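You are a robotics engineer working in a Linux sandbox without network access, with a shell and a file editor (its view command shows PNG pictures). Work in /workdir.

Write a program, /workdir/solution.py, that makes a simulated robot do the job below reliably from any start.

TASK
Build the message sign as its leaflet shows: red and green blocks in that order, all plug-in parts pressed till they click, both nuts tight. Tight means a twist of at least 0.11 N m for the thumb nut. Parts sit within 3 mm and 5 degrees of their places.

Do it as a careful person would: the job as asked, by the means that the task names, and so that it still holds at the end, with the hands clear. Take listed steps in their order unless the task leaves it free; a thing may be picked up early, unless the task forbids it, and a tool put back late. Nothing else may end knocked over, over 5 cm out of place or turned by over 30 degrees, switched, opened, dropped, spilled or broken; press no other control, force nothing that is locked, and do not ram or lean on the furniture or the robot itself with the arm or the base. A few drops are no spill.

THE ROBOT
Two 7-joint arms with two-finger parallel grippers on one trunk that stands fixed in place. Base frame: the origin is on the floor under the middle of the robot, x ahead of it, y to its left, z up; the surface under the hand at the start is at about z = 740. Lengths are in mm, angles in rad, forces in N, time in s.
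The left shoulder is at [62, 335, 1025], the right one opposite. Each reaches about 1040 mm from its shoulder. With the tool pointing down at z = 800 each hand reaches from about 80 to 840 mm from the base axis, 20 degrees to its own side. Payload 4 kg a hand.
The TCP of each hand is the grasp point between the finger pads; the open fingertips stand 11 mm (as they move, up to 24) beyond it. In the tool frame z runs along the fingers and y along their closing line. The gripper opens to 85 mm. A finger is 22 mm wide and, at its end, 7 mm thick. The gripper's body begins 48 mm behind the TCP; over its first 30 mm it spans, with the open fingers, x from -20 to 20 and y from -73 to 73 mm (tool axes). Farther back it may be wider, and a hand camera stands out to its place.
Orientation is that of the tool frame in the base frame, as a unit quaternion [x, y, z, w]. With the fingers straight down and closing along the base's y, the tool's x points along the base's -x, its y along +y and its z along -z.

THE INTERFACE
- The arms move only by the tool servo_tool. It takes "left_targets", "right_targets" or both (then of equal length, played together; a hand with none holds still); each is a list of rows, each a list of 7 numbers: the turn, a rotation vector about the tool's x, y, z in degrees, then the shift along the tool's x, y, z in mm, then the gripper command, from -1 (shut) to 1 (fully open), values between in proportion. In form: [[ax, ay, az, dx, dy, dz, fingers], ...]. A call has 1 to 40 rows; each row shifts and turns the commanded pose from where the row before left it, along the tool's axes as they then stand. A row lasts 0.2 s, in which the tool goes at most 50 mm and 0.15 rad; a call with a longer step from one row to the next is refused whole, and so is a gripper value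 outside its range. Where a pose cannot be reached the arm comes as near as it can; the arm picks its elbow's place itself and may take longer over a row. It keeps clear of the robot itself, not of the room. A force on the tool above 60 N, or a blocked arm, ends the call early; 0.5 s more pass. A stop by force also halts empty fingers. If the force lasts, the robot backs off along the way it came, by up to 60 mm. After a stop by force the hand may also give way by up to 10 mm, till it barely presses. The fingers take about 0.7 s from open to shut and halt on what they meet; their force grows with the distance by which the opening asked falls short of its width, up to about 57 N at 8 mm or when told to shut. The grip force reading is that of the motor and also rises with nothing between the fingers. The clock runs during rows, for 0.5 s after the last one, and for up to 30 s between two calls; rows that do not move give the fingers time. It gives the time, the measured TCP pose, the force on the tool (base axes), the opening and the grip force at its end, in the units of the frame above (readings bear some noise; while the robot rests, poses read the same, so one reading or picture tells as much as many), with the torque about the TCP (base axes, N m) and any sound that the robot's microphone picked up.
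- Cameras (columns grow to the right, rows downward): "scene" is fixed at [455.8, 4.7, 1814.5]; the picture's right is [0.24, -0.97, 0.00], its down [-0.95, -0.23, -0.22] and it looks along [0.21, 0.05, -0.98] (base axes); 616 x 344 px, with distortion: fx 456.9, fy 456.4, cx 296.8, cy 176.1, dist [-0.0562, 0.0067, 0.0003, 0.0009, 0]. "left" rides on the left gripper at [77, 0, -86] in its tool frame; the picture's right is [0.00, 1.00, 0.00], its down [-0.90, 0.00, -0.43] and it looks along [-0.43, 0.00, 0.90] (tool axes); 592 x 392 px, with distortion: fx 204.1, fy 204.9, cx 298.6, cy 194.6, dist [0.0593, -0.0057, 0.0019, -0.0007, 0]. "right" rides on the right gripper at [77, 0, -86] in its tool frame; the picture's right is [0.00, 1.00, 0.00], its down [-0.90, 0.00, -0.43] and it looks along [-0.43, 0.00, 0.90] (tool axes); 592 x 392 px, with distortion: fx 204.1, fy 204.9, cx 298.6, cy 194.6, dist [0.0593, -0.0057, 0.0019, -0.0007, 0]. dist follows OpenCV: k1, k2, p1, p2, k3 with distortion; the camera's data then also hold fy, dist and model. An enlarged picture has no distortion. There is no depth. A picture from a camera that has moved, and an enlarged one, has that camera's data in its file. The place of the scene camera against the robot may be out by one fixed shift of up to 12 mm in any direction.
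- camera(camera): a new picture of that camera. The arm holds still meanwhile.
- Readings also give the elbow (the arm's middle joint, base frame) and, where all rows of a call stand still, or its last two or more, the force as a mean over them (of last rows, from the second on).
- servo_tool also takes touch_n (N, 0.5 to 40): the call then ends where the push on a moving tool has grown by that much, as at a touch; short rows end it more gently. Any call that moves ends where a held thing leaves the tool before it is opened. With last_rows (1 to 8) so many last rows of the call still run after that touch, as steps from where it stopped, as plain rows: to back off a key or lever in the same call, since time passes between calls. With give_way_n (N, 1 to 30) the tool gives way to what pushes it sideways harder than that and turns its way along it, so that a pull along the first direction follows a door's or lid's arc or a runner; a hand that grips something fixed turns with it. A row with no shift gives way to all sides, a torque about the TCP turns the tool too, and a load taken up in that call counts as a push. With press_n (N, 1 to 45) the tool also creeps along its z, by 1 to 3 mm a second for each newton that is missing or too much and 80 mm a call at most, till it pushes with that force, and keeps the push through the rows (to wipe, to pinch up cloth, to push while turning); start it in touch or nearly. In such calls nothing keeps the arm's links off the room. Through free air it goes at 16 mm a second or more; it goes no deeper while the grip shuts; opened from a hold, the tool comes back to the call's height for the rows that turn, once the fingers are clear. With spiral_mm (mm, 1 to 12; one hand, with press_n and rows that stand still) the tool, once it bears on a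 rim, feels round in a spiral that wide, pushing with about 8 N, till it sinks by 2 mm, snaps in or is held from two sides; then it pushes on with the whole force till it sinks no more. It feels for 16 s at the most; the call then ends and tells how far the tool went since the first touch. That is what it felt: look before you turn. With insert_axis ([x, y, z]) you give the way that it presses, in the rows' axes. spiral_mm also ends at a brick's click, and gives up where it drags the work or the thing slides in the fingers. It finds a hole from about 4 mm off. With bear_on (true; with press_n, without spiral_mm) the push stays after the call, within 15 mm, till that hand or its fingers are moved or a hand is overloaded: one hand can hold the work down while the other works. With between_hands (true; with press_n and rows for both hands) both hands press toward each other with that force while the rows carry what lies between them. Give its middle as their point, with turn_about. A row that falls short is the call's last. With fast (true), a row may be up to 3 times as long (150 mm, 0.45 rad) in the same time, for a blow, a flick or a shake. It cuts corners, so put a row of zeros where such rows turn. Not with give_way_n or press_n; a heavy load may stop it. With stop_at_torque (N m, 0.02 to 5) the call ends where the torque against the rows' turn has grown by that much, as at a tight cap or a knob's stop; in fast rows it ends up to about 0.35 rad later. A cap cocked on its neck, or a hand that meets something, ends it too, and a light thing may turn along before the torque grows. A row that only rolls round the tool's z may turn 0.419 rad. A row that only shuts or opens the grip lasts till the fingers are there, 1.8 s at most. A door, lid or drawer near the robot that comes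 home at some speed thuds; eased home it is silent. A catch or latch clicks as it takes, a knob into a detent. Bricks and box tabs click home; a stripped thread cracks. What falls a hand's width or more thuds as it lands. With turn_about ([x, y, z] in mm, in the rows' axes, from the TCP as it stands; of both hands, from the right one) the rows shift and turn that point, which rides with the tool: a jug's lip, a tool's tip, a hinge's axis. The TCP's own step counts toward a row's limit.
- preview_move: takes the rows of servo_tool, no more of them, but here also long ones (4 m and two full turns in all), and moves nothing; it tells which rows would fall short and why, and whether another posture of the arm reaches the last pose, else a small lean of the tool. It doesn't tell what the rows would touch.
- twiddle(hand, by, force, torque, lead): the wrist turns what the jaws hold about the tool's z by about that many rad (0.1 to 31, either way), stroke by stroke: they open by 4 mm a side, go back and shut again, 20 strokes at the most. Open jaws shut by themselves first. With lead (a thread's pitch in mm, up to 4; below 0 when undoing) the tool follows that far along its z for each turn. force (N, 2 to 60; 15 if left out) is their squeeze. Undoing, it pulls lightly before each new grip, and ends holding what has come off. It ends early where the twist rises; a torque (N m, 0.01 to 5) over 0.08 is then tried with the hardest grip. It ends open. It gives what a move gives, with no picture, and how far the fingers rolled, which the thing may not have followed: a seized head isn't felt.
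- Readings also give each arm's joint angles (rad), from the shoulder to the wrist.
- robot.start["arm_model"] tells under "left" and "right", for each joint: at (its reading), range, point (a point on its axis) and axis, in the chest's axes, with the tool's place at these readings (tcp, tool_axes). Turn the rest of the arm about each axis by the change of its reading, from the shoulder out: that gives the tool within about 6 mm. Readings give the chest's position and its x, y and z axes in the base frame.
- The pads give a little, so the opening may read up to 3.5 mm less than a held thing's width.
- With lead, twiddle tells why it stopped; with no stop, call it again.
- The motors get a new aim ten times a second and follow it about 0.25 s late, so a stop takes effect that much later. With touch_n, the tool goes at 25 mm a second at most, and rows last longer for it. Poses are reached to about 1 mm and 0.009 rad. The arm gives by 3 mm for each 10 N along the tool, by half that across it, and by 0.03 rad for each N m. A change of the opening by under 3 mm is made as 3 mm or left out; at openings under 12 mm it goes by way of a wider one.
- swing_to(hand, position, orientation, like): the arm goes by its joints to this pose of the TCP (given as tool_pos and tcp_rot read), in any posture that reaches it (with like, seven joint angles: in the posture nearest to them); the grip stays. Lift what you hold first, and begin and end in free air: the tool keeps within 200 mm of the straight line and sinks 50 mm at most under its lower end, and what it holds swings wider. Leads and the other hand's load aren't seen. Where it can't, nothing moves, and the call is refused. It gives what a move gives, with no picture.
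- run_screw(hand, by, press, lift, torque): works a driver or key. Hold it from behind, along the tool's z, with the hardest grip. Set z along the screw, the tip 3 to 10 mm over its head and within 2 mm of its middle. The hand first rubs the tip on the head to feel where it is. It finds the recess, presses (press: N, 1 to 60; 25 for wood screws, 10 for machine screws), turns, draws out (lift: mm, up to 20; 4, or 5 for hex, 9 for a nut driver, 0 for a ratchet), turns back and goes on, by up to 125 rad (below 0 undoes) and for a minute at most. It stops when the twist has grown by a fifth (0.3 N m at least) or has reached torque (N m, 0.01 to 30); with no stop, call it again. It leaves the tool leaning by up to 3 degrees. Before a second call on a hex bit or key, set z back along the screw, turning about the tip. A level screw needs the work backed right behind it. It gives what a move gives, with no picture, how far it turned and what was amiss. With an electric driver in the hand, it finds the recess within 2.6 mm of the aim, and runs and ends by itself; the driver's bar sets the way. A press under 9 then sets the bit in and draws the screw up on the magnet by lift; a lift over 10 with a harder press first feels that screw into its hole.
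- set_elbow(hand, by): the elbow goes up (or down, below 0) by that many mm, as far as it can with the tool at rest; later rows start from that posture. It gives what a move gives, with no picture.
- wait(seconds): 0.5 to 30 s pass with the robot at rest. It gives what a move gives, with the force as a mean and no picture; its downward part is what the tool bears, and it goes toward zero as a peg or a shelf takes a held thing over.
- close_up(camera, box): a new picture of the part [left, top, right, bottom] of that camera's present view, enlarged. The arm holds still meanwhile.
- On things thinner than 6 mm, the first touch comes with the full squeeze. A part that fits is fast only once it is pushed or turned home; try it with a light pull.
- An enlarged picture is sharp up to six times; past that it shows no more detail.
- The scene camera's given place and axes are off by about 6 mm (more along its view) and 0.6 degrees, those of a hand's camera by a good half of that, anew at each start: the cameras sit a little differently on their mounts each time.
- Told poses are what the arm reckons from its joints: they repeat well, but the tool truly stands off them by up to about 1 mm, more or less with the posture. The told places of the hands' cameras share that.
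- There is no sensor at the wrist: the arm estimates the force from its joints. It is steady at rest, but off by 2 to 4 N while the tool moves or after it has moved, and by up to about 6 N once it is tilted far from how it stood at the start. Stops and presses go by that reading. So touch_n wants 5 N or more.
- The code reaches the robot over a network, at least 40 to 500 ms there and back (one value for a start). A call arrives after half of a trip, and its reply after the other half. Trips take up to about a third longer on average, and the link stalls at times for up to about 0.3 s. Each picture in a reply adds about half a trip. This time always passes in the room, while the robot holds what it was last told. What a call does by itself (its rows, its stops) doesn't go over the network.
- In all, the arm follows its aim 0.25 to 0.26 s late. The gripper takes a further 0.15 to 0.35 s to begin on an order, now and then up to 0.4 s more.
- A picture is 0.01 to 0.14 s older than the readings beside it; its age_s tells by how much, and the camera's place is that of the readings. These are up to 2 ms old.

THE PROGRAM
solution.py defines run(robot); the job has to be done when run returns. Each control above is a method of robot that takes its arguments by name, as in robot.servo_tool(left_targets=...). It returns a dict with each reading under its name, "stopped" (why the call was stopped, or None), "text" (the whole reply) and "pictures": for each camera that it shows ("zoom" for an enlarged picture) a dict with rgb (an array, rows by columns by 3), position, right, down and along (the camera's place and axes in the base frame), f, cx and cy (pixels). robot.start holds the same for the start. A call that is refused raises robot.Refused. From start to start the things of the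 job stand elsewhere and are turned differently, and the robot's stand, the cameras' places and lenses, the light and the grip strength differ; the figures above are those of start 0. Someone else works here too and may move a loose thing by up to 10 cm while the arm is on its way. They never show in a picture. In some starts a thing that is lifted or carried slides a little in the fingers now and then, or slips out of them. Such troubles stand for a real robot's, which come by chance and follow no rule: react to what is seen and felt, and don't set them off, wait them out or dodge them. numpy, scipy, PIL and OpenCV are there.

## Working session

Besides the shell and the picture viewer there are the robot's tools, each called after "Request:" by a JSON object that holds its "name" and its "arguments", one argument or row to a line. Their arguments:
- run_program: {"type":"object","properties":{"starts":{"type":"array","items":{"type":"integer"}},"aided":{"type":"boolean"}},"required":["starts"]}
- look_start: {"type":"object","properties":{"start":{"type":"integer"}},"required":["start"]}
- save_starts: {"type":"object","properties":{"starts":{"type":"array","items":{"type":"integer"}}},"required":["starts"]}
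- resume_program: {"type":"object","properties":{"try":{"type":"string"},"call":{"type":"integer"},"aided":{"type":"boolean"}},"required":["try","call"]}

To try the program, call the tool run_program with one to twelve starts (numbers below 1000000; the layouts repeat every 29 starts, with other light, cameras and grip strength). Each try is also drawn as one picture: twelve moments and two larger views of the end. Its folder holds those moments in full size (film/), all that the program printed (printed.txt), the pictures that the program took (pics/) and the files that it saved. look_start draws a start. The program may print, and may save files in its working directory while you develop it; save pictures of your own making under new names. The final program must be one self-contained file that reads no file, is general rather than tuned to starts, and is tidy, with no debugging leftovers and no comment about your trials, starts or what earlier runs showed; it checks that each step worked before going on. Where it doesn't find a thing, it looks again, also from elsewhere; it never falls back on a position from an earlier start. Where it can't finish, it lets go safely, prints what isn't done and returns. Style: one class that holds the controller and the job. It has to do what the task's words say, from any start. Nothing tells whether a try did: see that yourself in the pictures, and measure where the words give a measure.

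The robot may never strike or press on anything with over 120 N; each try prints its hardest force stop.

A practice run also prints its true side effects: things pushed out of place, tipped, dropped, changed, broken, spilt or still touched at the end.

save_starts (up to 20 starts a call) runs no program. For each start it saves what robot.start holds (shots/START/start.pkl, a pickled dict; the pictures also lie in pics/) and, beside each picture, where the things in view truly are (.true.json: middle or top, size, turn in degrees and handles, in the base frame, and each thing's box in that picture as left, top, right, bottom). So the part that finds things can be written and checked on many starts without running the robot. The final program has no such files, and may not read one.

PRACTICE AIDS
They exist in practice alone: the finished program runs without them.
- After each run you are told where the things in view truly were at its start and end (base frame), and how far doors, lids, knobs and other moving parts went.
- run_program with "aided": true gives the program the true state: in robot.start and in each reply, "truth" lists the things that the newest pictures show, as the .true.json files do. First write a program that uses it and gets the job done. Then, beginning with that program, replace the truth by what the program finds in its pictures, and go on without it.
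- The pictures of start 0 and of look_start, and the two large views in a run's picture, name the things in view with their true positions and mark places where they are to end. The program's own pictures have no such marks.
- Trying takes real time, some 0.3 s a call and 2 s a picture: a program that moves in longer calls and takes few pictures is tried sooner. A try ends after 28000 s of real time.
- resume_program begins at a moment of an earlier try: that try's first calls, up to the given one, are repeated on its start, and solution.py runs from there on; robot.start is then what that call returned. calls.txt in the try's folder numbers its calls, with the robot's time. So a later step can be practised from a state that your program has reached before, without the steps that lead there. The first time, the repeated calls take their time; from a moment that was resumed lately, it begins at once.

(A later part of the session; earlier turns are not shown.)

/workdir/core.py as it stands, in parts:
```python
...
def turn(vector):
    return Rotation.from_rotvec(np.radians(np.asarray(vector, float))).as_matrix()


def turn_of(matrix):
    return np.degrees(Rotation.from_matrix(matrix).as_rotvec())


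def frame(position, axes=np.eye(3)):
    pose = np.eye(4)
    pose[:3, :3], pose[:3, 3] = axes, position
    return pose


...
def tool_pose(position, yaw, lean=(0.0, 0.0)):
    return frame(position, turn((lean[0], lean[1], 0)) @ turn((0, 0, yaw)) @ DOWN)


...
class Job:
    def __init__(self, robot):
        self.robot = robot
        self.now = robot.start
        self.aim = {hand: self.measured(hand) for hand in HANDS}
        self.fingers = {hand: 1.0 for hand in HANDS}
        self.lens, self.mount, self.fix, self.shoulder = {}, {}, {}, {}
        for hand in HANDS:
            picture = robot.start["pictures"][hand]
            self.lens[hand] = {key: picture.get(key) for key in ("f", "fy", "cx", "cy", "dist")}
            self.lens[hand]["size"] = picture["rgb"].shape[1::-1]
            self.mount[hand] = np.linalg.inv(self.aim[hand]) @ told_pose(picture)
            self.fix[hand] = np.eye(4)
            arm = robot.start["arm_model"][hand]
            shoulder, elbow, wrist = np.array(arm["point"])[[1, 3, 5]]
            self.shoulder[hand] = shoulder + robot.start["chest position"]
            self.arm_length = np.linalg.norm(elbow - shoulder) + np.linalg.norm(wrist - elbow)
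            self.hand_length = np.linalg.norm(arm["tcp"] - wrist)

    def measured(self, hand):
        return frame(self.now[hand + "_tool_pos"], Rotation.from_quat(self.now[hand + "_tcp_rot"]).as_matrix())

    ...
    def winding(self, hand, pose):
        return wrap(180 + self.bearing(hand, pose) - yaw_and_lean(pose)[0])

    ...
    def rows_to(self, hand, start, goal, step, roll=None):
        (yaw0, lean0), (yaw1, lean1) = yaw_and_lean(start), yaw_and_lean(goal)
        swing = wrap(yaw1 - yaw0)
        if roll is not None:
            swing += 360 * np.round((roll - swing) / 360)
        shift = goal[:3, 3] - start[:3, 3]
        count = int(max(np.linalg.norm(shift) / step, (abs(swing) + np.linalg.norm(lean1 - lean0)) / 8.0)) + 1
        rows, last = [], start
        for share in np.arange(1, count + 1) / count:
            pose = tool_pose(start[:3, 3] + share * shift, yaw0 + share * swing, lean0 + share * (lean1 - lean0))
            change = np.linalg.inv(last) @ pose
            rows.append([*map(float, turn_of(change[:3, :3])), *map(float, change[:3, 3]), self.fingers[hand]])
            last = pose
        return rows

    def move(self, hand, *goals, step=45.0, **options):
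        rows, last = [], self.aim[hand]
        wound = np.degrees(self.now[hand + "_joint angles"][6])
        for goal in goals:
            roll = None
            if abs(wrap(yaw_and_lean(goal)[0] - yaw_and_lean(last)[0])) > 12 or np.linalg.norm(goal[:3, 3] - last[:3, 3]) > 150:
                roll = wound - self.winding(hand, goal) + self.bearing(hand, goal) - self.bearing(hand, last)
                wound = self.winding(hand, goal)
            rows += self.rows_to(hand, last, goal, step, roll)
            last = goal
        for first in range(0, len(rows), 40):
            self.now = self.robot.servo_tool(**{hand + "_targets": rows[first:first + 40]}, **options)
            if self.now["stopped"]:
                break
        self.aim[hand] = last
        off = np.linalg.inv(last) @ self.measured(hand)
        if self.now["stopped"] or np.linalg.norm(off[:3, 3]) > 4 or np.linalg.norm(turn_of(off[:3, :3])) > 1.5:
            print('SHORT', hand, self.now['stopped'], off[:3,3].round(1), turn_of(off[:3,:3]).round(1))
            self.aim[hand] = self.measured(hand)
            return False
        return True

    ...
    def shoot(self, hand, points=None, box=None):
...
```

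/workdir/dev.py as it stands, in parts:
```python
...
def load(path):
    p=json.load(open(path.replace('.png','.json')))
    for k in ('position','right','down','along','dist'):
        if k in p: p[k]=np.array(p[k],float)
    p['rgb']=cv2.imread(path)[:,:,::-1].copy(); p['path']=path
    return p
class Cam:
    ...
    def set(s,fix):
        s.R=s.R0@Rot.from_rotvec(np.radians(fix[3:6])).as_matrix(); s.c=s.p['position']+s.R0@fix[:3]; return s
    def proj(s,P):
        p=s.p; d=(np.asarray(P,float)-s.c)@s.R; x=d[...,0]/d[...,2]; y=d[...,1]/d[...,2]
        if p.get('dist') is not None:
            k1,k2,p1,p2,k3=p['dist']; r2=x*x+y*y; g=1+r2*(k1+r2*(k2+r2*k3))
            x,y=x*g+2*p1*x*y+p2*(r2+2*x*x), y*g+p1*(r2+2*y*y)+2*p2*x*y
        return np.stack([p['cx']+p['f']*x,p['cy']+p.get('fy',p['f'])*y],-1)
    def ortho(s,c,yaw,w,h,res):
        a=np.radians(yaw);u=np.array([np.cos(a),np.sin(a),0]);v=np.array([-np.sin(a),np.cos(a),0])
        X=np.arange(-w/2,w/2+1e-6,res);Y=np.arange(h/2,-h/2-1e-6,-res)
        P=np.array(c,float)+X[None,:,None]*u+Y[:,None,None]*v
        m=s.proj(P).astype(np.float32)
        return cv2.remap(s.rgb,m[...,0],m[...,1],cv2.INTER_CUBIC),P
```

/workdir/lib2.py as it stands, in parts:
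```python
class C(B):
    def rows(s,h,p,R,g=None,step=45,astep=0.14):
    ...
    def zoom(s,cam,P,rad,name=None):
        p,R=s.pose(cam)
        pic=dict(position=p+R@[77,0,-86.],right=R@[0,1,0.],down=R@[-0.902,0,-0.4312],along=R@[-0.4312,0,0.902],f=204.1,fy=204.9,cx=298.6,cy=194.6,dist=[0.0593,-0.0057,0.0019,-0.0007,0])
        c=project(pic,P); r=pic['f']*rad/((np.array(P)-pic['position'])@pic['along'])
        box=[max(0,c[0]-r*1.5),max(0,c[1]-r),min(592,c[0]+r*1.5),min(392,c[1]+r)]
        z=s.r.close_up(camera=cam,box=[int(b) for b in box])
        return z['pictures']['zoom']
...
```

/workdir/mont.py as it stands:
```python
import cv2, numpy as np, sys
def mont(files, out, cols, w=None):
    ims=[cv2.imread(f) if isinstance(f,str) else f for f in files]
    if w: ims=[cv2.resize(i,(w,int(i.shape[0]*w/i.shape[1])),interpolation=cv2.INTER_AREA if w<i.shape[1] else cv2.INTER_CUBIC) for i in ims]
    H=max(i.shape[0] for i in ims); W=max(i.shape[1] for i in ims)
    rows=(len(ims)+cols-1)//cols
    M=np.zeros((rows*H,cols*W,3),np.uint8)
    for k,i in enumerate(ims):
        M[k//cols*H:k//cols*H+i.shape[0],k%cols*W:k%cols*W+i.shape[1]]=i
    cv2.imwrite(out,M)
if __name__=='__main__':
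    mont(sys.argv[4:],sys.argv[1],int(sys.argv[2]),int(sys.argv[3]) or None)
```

```bash
cd /workdir; cut -c1-200 runs/007_start0/printed.txt | head -28; python3 - <<'E'
from dev import *
fs=sorted(glob.glob('runs/007_start0/pics/*zoom.png'))
print(len(fs))
obs=[]
for f in fs[:11]:
    c=Cam(load(f)); im,P=c.ortho([600,216,754],-115,60,60,0.1)
    r=im[...,0].astype(float)-im[...,1]
    n,l,st,ce=cv2.connectedComponentsWithStats((r>0.5*np.percentile(r,95)).astype(np.uint8))
    ok=[i for i in range(1,n) if 700<st[i,4]<2000]
    q=np.stack([ce[ok,0]*0.1-30,30-ce[ok,1]*0.1],1)
    m=q.mean(0); ij=np.round((q-m)/4.65+3.5)-3.5
    a=np.radians(-115);u=np.array([np.cos(a),np.sin(a),0]);v=np.array([-np.sin(a),np.cos(a),0])
    W=np.array([600,216,754])+q[:,:1]*u+q[:,1:]*v
    print(f,len(ok),W.mean(0).round(2))
    if len(ok)==64: obs.append((c,c.proj(W),ij))
def res(x):
    out=[]
    for c,px,ij in obs:
        c.set(x[:6]);a=np.radians(x[9]);u=np.array([np.cos(a),np.sin(a),0]);v=np.array([-np.sin(a),np.cos(a),0])
        out.append((c.proj(x[6:9]+x[10]*(ij[:,:1]*u+ij[:,1:]*v))-px).ravel()*(np.linalg.norm(c.c-x[6:9])/c.p['f']))
    return np.concatenate(out+[x[:3]/30,x[3:6]/3])
r=least_squares(res,[0,0,0,0,0,0,600,216,754,-115,4.65]); np.set_printoptions(suppress=True); print(r.x.round(3)); 
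k=0
for c,px,ij in obs:
    e=r.fun[k:k+px.size].reshape(-1,2);k+=px.size;print(e.mean(0).round(2),e.std(0).round(3),c.p['f'])
E
```

```text
SHORT right None [-152.   -32.1  -21.2] [ 0.3 -0.3 29.5]
right [ 382.1 -408.  1021.2] [-0.969, 1.206, -2.236, 1.831, 0.983, 2.049, 3.061] [268.1, -661.0, 1180.0] 106 3.3
left [600.9 138.5 848.1] [0.433, 0.806, 0.178, 1.3, -0.147, 1.051, -1.805] [338.9, 207.1, 1315.0] -110 6.6
PIC cal
left [523.3 215.6 847.8] [0.079, 0.637, -0.251, 1.681, 0.202, 0.848, -0.419] [309.0, 315.9, 1363.9] -14 10.6
PIC cal
left [599.9 293.  847.7] [-0.288, 0.845, -0.658, 1.422, 0.55, 1.063, 1.094] [356.9, 424.9, 1307.0] 86 14.5
PIC cal
left [599.4 186.3 837. ] [-0.063, 0.883, -0.625, 1.36, 0.545, 1.072, 0.923] [381.8, 357.0, 1294.8] 75 16.5
PIC cal
left [600.5 244.6 837.8] [0.255, 0.761, 0.178, 1.435, -0.154, 0.955, -1.607] [343.0, 261.9, 1329.0] -99 22.5
PIC cal
left [600.5 139.7 998. ] [0.424, 0.67, 0.183, 1.054, -0.115, 1.424, -1.831] [300.9, 226.9, 1354.2] -110 25.2
PIC cal
left [599.6 292.9 997.8] [-0.208, 0.653, -0.538, 1.178, 0.319, 1.396, 1.278] [306.0, 387.8, 1360.8] 86 31.2
PIC cal
left [599.3 118.1 947.8] [0.14, 0.775, -0.499, 1.107, 0.351, 1.34, 0.976] [349.8, 294.9, 1328.0] 68 34.5
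PIC cal
left [600.1 314.8 947.5] [0.164, 0.627, 0.248, 1.307, -0.155, 1.229, -1.482] [306.0, 295.0, 1365.2] -92 40.6
PIC cal
left [600.4 236.4 889.3] [-0.049, 0.719, 0.035, 1.426, -0.517, 1.091, -1.229] [337.2, 349.1, 1341.1] -87 42.9
PIC cal
left [599.7 194.9 889. ] [0.309, 0.878, -0.312, 1.147, 0.618, 1.428, 0.85] [369.0, 236.7, 1295.2] 63 50.9
PIC cal
left [421.7  95.2 866.7] [0.478, 0.511, -0.133, 1.824, 0.089, 0.81, -0.654] [245.0, 239.9, 1392.0] -34 55.4
PIC board
left [423.8 164.9 866.4] [0.321, 0.454, -0.133, 1.932, 0.079, 0.756, -0.496] [236.0, 277.1, 1403.0] -25 57.2
PIC board
26
runs/007_start0/pics/004_zoom.png 64 [600.63 214.71 754.  ]
runs/007_start0/pics/006_zoom.png 64 [599.3  214.78 754.  ]
runs/007_start0/pics/009_zoom.png 64 [599.   216.46 754.  ]
runs/007_start0/pics/011_zoom.png 64 [599.34 216.32 754.  ]
runs/007_start0/pics/014_zoom.png 64 [600.61 215.13 754.  ]
runs/007_start0/pics/016_zoom.png 64 [600.44 214.17 754.  ]
runs/007_start0/pics/019_zoom.png 64 [599.6  216.97 754.  ]
runs/007_start0/pics/021_zoom.png 64 [599.76 216.66 754.  ]
runs/007_start0/pics/024_zoom.png 64 [600.17 214.58 754.  ]
runs/007_start0/pics/026_zoom.png 64 [600.84 214.56 754.  ]
runs/007_start0/pics/029_zoom.png 64 [599.42 216.57 754.  ]
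[  -1.33     0.158   -0.762    0.206    0.191   -0.038  599.999  215.603
  753.956 -115.408    4.673]
[ 0.22 -0.08] [0.03  0.024] 937.1
[0.01 0.17] [0.019 0.029] 947.4
[-0.18 -0.03] [0.021 0.026] 947.4
[-0.01 -0.15] [0.019 0.024] 1523.8
[0.03 0.06] [0.019 0.022] 1523.8
[-0.01 -0.07] [0.023 0.028] 1768.6
[0.04 0.  ] [0.021 0.023] 1768.6
[-0.03  0.03] [0.019 0.019] 2523.4
[0.04 0.06] [0.024 0.018] 2445.9
[-0.19 -0.03] [0.027 0.018] 1626.7
[0.08 0.04] [0.023 0.018] 1626.7
```

```bash
cd /workdir; cat >> dev.py <<'E'
def grid(im,w,h,res,step=5,x0=0):
    im=np.ascontiguousarray(im[:,:,::-1]).copy()
    for x in np.arange(np.ceil((x0-w/2)/step)*step,x0+w/2,step):
        u=int(round((x-x0+w/2)/res)); cv2.line(im,(u,0),(u,8),(255,0,255),1); cv2.line(im,(u,im.shape[0]//2-4),(u,im.shape[0]//2+4),(255,0,255),1)
        if x%10==0: cv2.putText(im,str(int(x)),(u-12,20),0,0.4,(255,0,255))
    for y in np.arange(np.ceil(-h/2/step)*step,h/2,step):
        v=int(round((h/2-y)/res)); cv2.line(im,(0,v),(8,v),(255,0,255),1); cv2.putText(im,str(int(y)),(10,v+4),0,0.4,(255,0,255))
    return im
def edges(prof,xs,thr=6):
    from scipy.ndimage import gaussian_filter1d
    g=gaussian_filter1d(prof.astype(float),1.5,order=1); a=np.abs(g); out=[]
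    for i in range(2,len(a)-2):
        if a[i]>thr/3 and a[i]>=a[i-1] and a[i]>a[i+1]:
            d=(a[i-1]-a[i+1])/(2*(a[i-1]-2*a[i]+a[i+1])); out.append((round(float(xs[i]+d*(xs[1]-xs[0])),2),int(g[i]*3)))
    return out
E
python3 - <<'E'
from dev import *
from mont import mont
fs=sorted(glob.glob('runs/007_start0/pics/*zoom.png'))
fix=np.array([-1.33,0.158,-0.762,0.206,0.191,-0.038])
ims=[]
yaw=87.6
def ax(yaw): a=np.radians(yaw); return np.array([np.cos(a),np.sin(a),0]),np.array([-np.sin(a),np.cos(a),0])
u,v=ax(yaw)
for f,x in zip(fs[11:16],(-140,-70,0,70,140)):
    c=Cam(load(f),fix); im,P=c.ortho(np.array([503,236,762])+x*u,yaw,110,56,0.125)
    ims.append(grid(im,110,56,0.125,5,x))
    g=im.mean(2); xs=x-55+np.arange(g.shape[1])*0.125; ys=28-np.arange(g.shape[0])*0.125
    print(x,'along y=+14',edges(g[int((28-14)/.125)-2:int((28-14)/.125)+3].mean(0),xs,10))
    for xx in {-140:(-130,-112,-96),-70:(-58,-38),0:(-19,0,19),70:(58,77),140:(96,115,130)}[x]:
        k=int((xx-x+55)/.125); print('  across',xx,edges(g[:,k-3:k+4].mean(1),ys,10))
u,v=ax(97)
for f,x in zip(fs[16:18],(160,70)):
    c=Cam(load(f),fix); im,P=c.ortho(np.array([665,-13,746])+x*u,97,110,70,0.125)
    ims.append(grid(im,110,70,0.125,5,x))
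mont(ims+fs[18:20]+fs[20:21],'tmp/a.png',2)
E
```

```text
-140 along y=+14 [(-165.28, -28), (-143.1, 106), (-125.08, 15), (-108.39, -24), (-85.96, 25)]
  across -130 [(16.49, 119), (14.02, -35), (12.86, -80), (9.95, 110), (8.99, 21), (-11.89, -18), (-12.91, -87), (-15.84, 90), (-17.01, 32), (-19.42, -92), (-22.38, -12), (-22.85, 18)]
  across -112 [(20.09, -13), (16.77, 128), (16.23, -10), (-19.15, -96), (-22.55, 15)]
  across -96 [(20.38, -26), (17.0, 112), (14.52, -38), (13.39, -80), (10.45, 98), (9.47, 27), (-11.41, -20), (-12.41, -94), (-15.33, 74), (-16.51, 33), (-18.93, -99), (-22.29, 38)]
-70 along y=+14 [(-124.71, 10), (-108.24, -26), (-85.8, 21), (-69.6, -33), (-48.23, 34), (-47.11, 15), (-30.9, -20), (-30.0, -61)]
  across -58 [(22.48, -10), (20.72, -28), (17.46, 100), (14.99, -26), (13.77, -68), (10.92, 91), (9.97, 20), (-10.97, -17), (-11.98, -72), (-14.9, 74), (-16.03, 25), (-18.48, -85), (-21.79, 41)]
  across -38 [(21.07, -42), (17.73, 96), (-18.15, -83), (-21.51, 48)]
0 along y=+14 [(-47.71, 14), (-46.89, 21), (-30.74, -25), (-29.54, -35), (-9.28, 81), (-8.26, 23), (7.87, -38), (8.88, -89), (26.17, 18), (26.84, -17), (28.08, 17), (29.2, 69), (30.35, 24), (46.56, -26), (47.39, -83)]
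  across -19 [(22.75, -10), (21.03, -34), (17.86, 101), (15.36, -30), (14.16, -69), (11.26, 93), (10.26, 26), (-10.57, -20), (-11.55, -79), (-14.5, 76), (-15.66, 21), (-18.08, -77), (-21.44, 49)]
  across 0 [(21.4, -47), (18.11, 109), (-17.8, -87), (-21.16, 42)]
  across 19 [(21.64, -42), (18.38, 113), (15.88, -37), (14.73, -70), (11.86, 106), (10.86, 26), (-10.06, -21), (-11.01, -80), (-13.96, 72), (-15.02, 14), (-17.53, -88), (-20.89, 45)]
70 along y=+14 [(28.86, 15), (29.47, -14), (30.14, 82), (31.01, 31), (47.13, -23), (48.37, -67), (68.55, 98), (69.64, 15), (85.8, -35), (86.78, -85), (106.19, 24), (107.03, 72), (108.24, 20)]
  across 58 [(22.24, -42), (18.99, 99), (16.56, -32), (15.38, -71), (12.47, 103), (11.43, 19), (-9.36, -26), (-10.34, -74), (-13.29, 76), (-14.4, 18), (-16.84, -81), (-20.24, 45)]
  across 77 [(22.58, -41), (19.33, 100), (-16.59, -86), (-19.92, 39)]
140 along y=+14 [(85.71, -33), (87.03, -84), (88.3, -25), (107.31, 112), (108.18, 28), (142.81, -114), (165.02, 13)]
  across 96 [(22.69, -40), (19.48, 118), (16.97, -43), (15.79, -81), (12.92, 128), (11.97, 22), (-8.95, -41), (-9.96, -90), (-12.86, 98), (-14.02, 17), (-16.46, -110), (-19.38, -10), (-19.86, 43)]
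  across 115 [(22.94, 26), (19.73, 122), (-16.18, -101), (-19.33, -18)]
  across 130 [(23.33, -11), (20.01, 118), (5.73, -27), (4.5, -55), (-0.43, 58), (-1.81, 20), (-15.97, -98), (-19.41, 16)]
```

View /workdir/tmp/a.png

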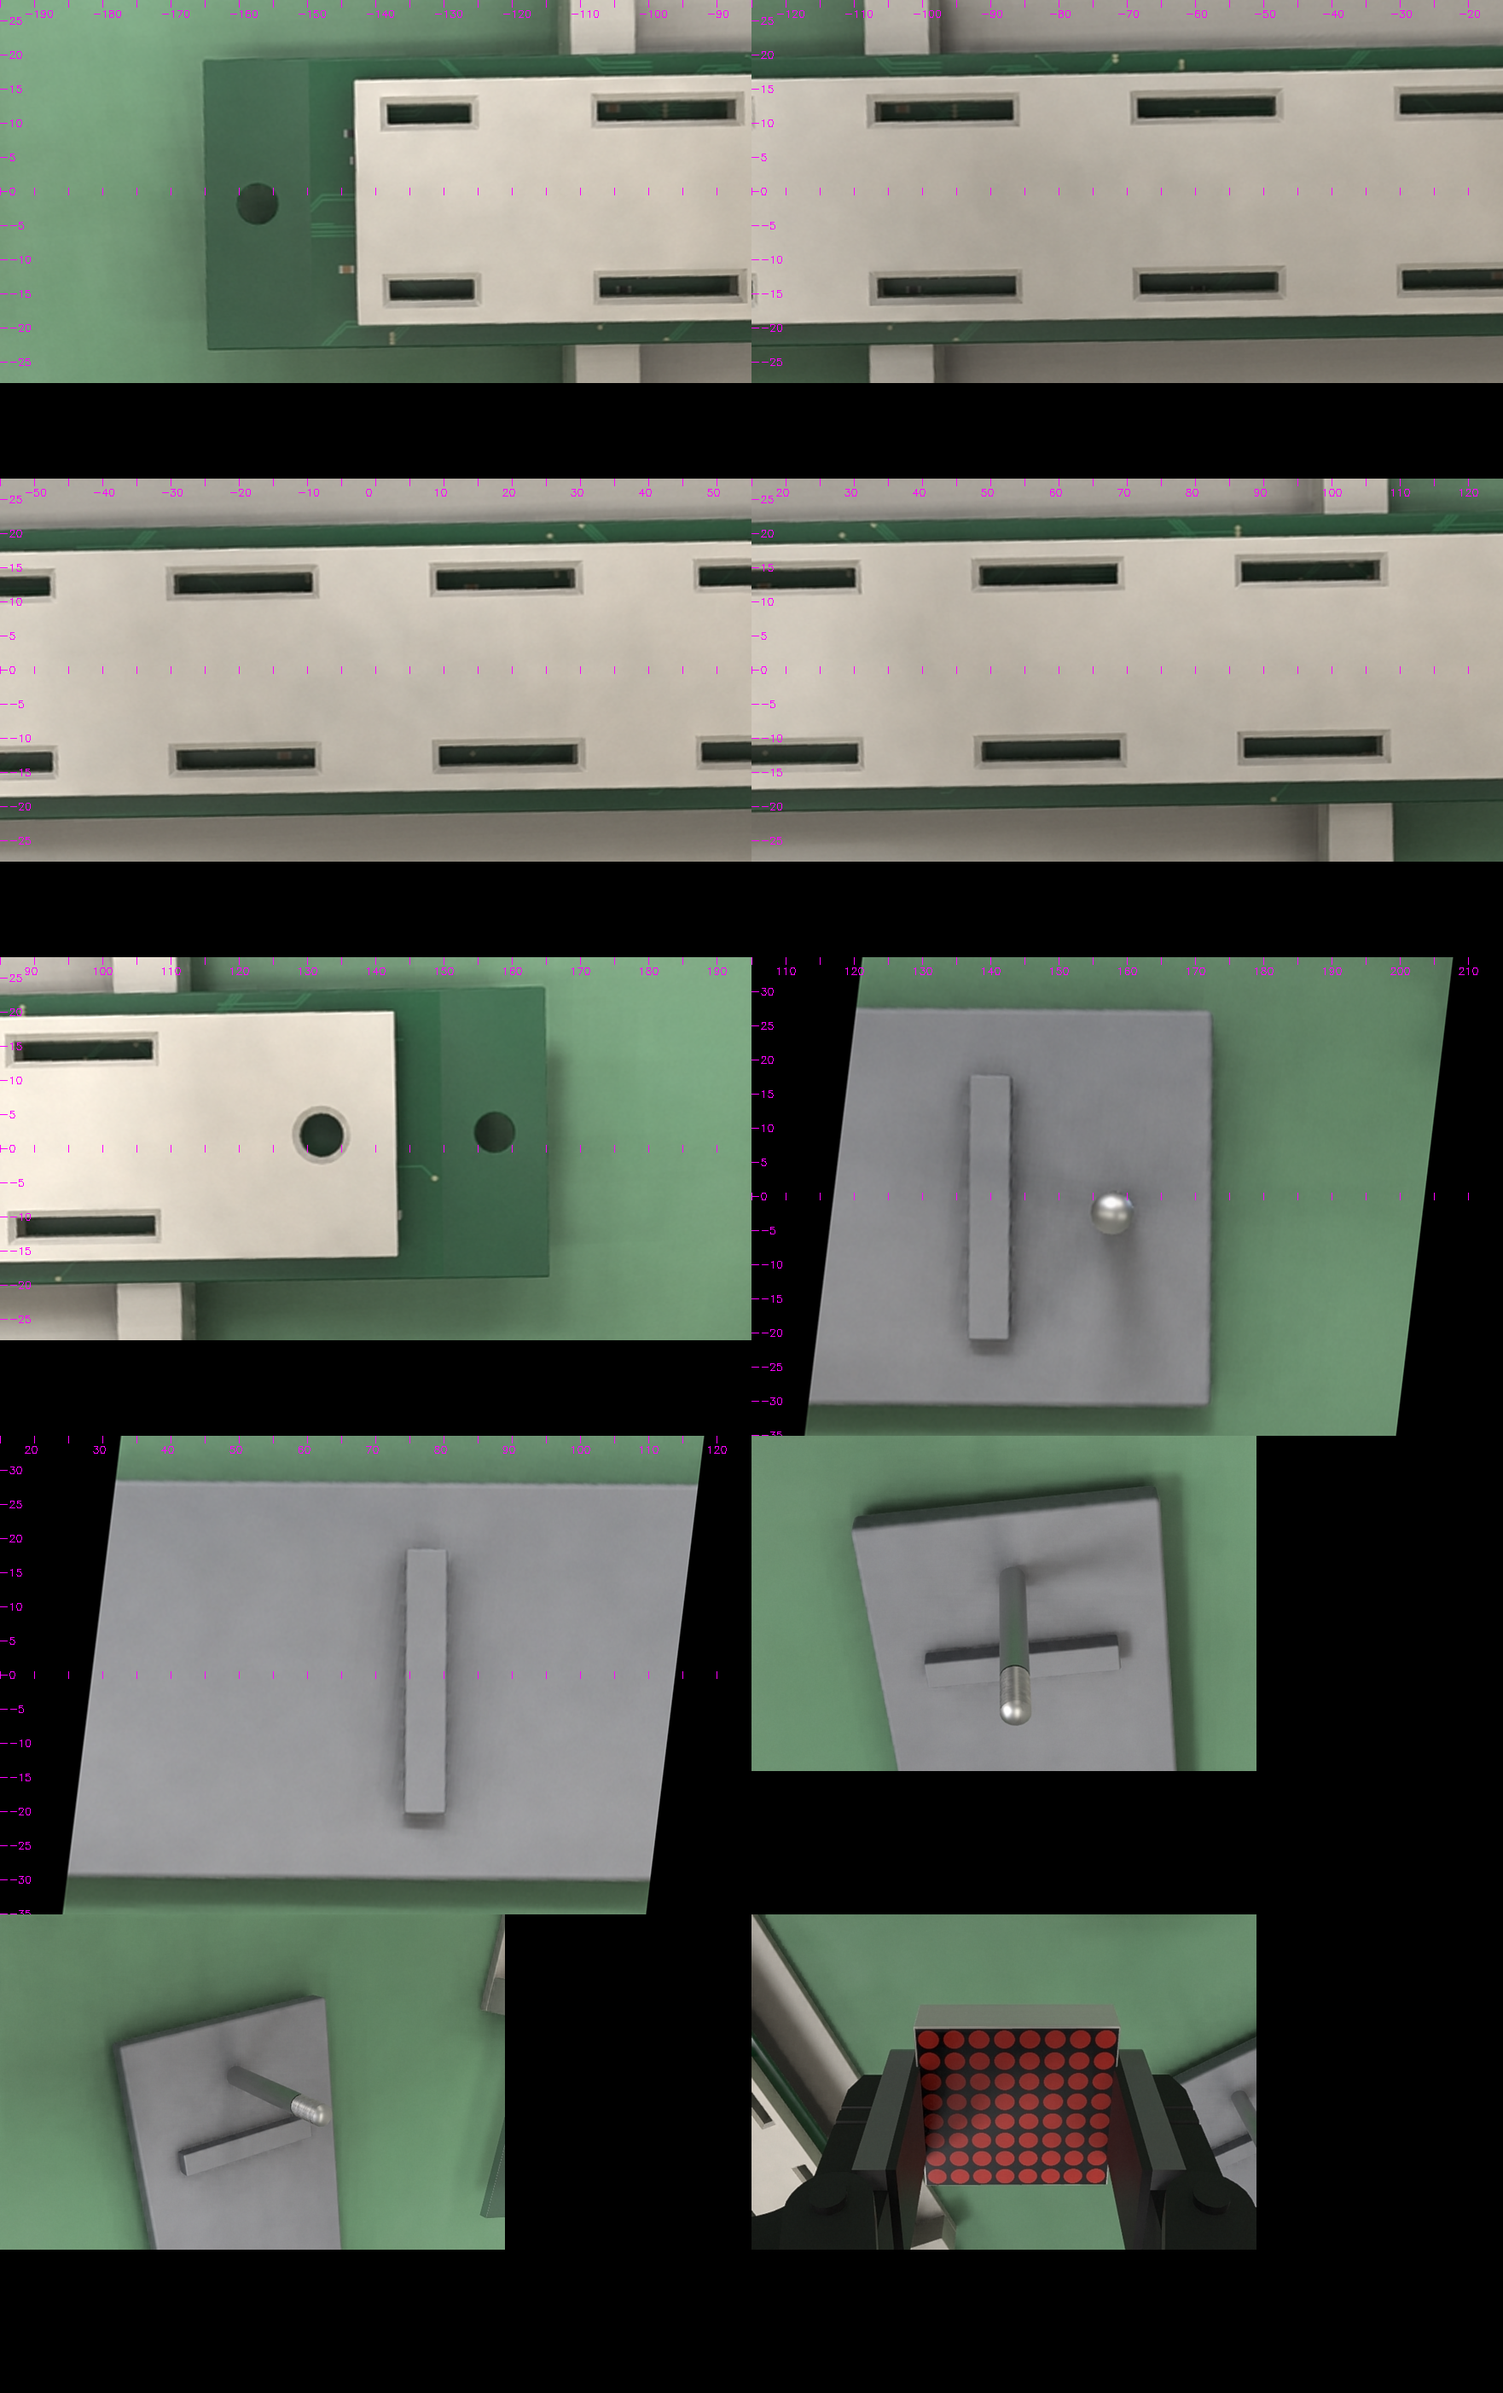

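```bash
cd /workdir; python3 - <<'E'
s=open('core.py').read()
s=s.replace("self.lens, self.mount, self.fix, self.shoulder = {}, {}, {}, {}","self.lens, self.mount, self.fix, self.shoulder, self.roll_sign = {}, {}, {}, {}, {}")
s=s.replace("""            self.arm_length =""","""            self.roll_sign[hand] = np.sign(np.dot(arm["axis"][6], arm["tcp"] - wrist))
            self.arm_length =""")
s=s.replace("""np.degrees(self.now[hand + "_joint angles"][6])""","""np.degrees(self.now[hand + "_joint angles"][6]) * self.roll_sign[hand]""")
s=s.replace("""            rows.append([*map(float, turn_of(change[:3, :3])), *map(float, change[:3, 3]), self.fingers[hand]])
            last = pose
        return rows""","""            spin, slide = np.round(turn_of(change[:3, :3]), 1), np.round(change[:3, 3], 1)
            rows.append([*spin.tolist(), *slide.tolist(), self.fingers[hand]])
            last = last @ frame(slide, turn(spin))
        return rows, last""")
s=s.replace("""            rows += self.rows_to(hand, last, goal, step, roll)
            last = goal""","""            more, last = self.rows_to(hand, last, goal, step, roll)
            rows += more""")
open('core.py','w').write(s)
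E
cat > ex5.py <<'E'
def run(robot):
    j=Job(robot)
    def st(h): print(h,j.measured(h)[:3,3],j.now[h+'_joint angles'],j.now[h+'_elbow'],round(j.winding(h,j.aim[h])),j.now['clock'])
    j.move('right',tool_pose([450,-560,1010],90)); st('right')
    for h,ys,yaw in(('left',(373,113),-90),('right',(7,-253,-513),90)):
        for y in ys:
            j.move(h,tool_pose([600,y,1000],yaw)); st(h); j.shoot(h,box=[70,0,526,300])
        if h=='left':
            j.move(h,tool_pose([600,113,1000],-90,(0,-20))); j.shoot(h,box=[0,40,280,226])
            j.move(h,tool_pose([450,500,1010],-90)); st(h)
E
cat core.py ex5.py > solution.py
```

```text
(no output)
```

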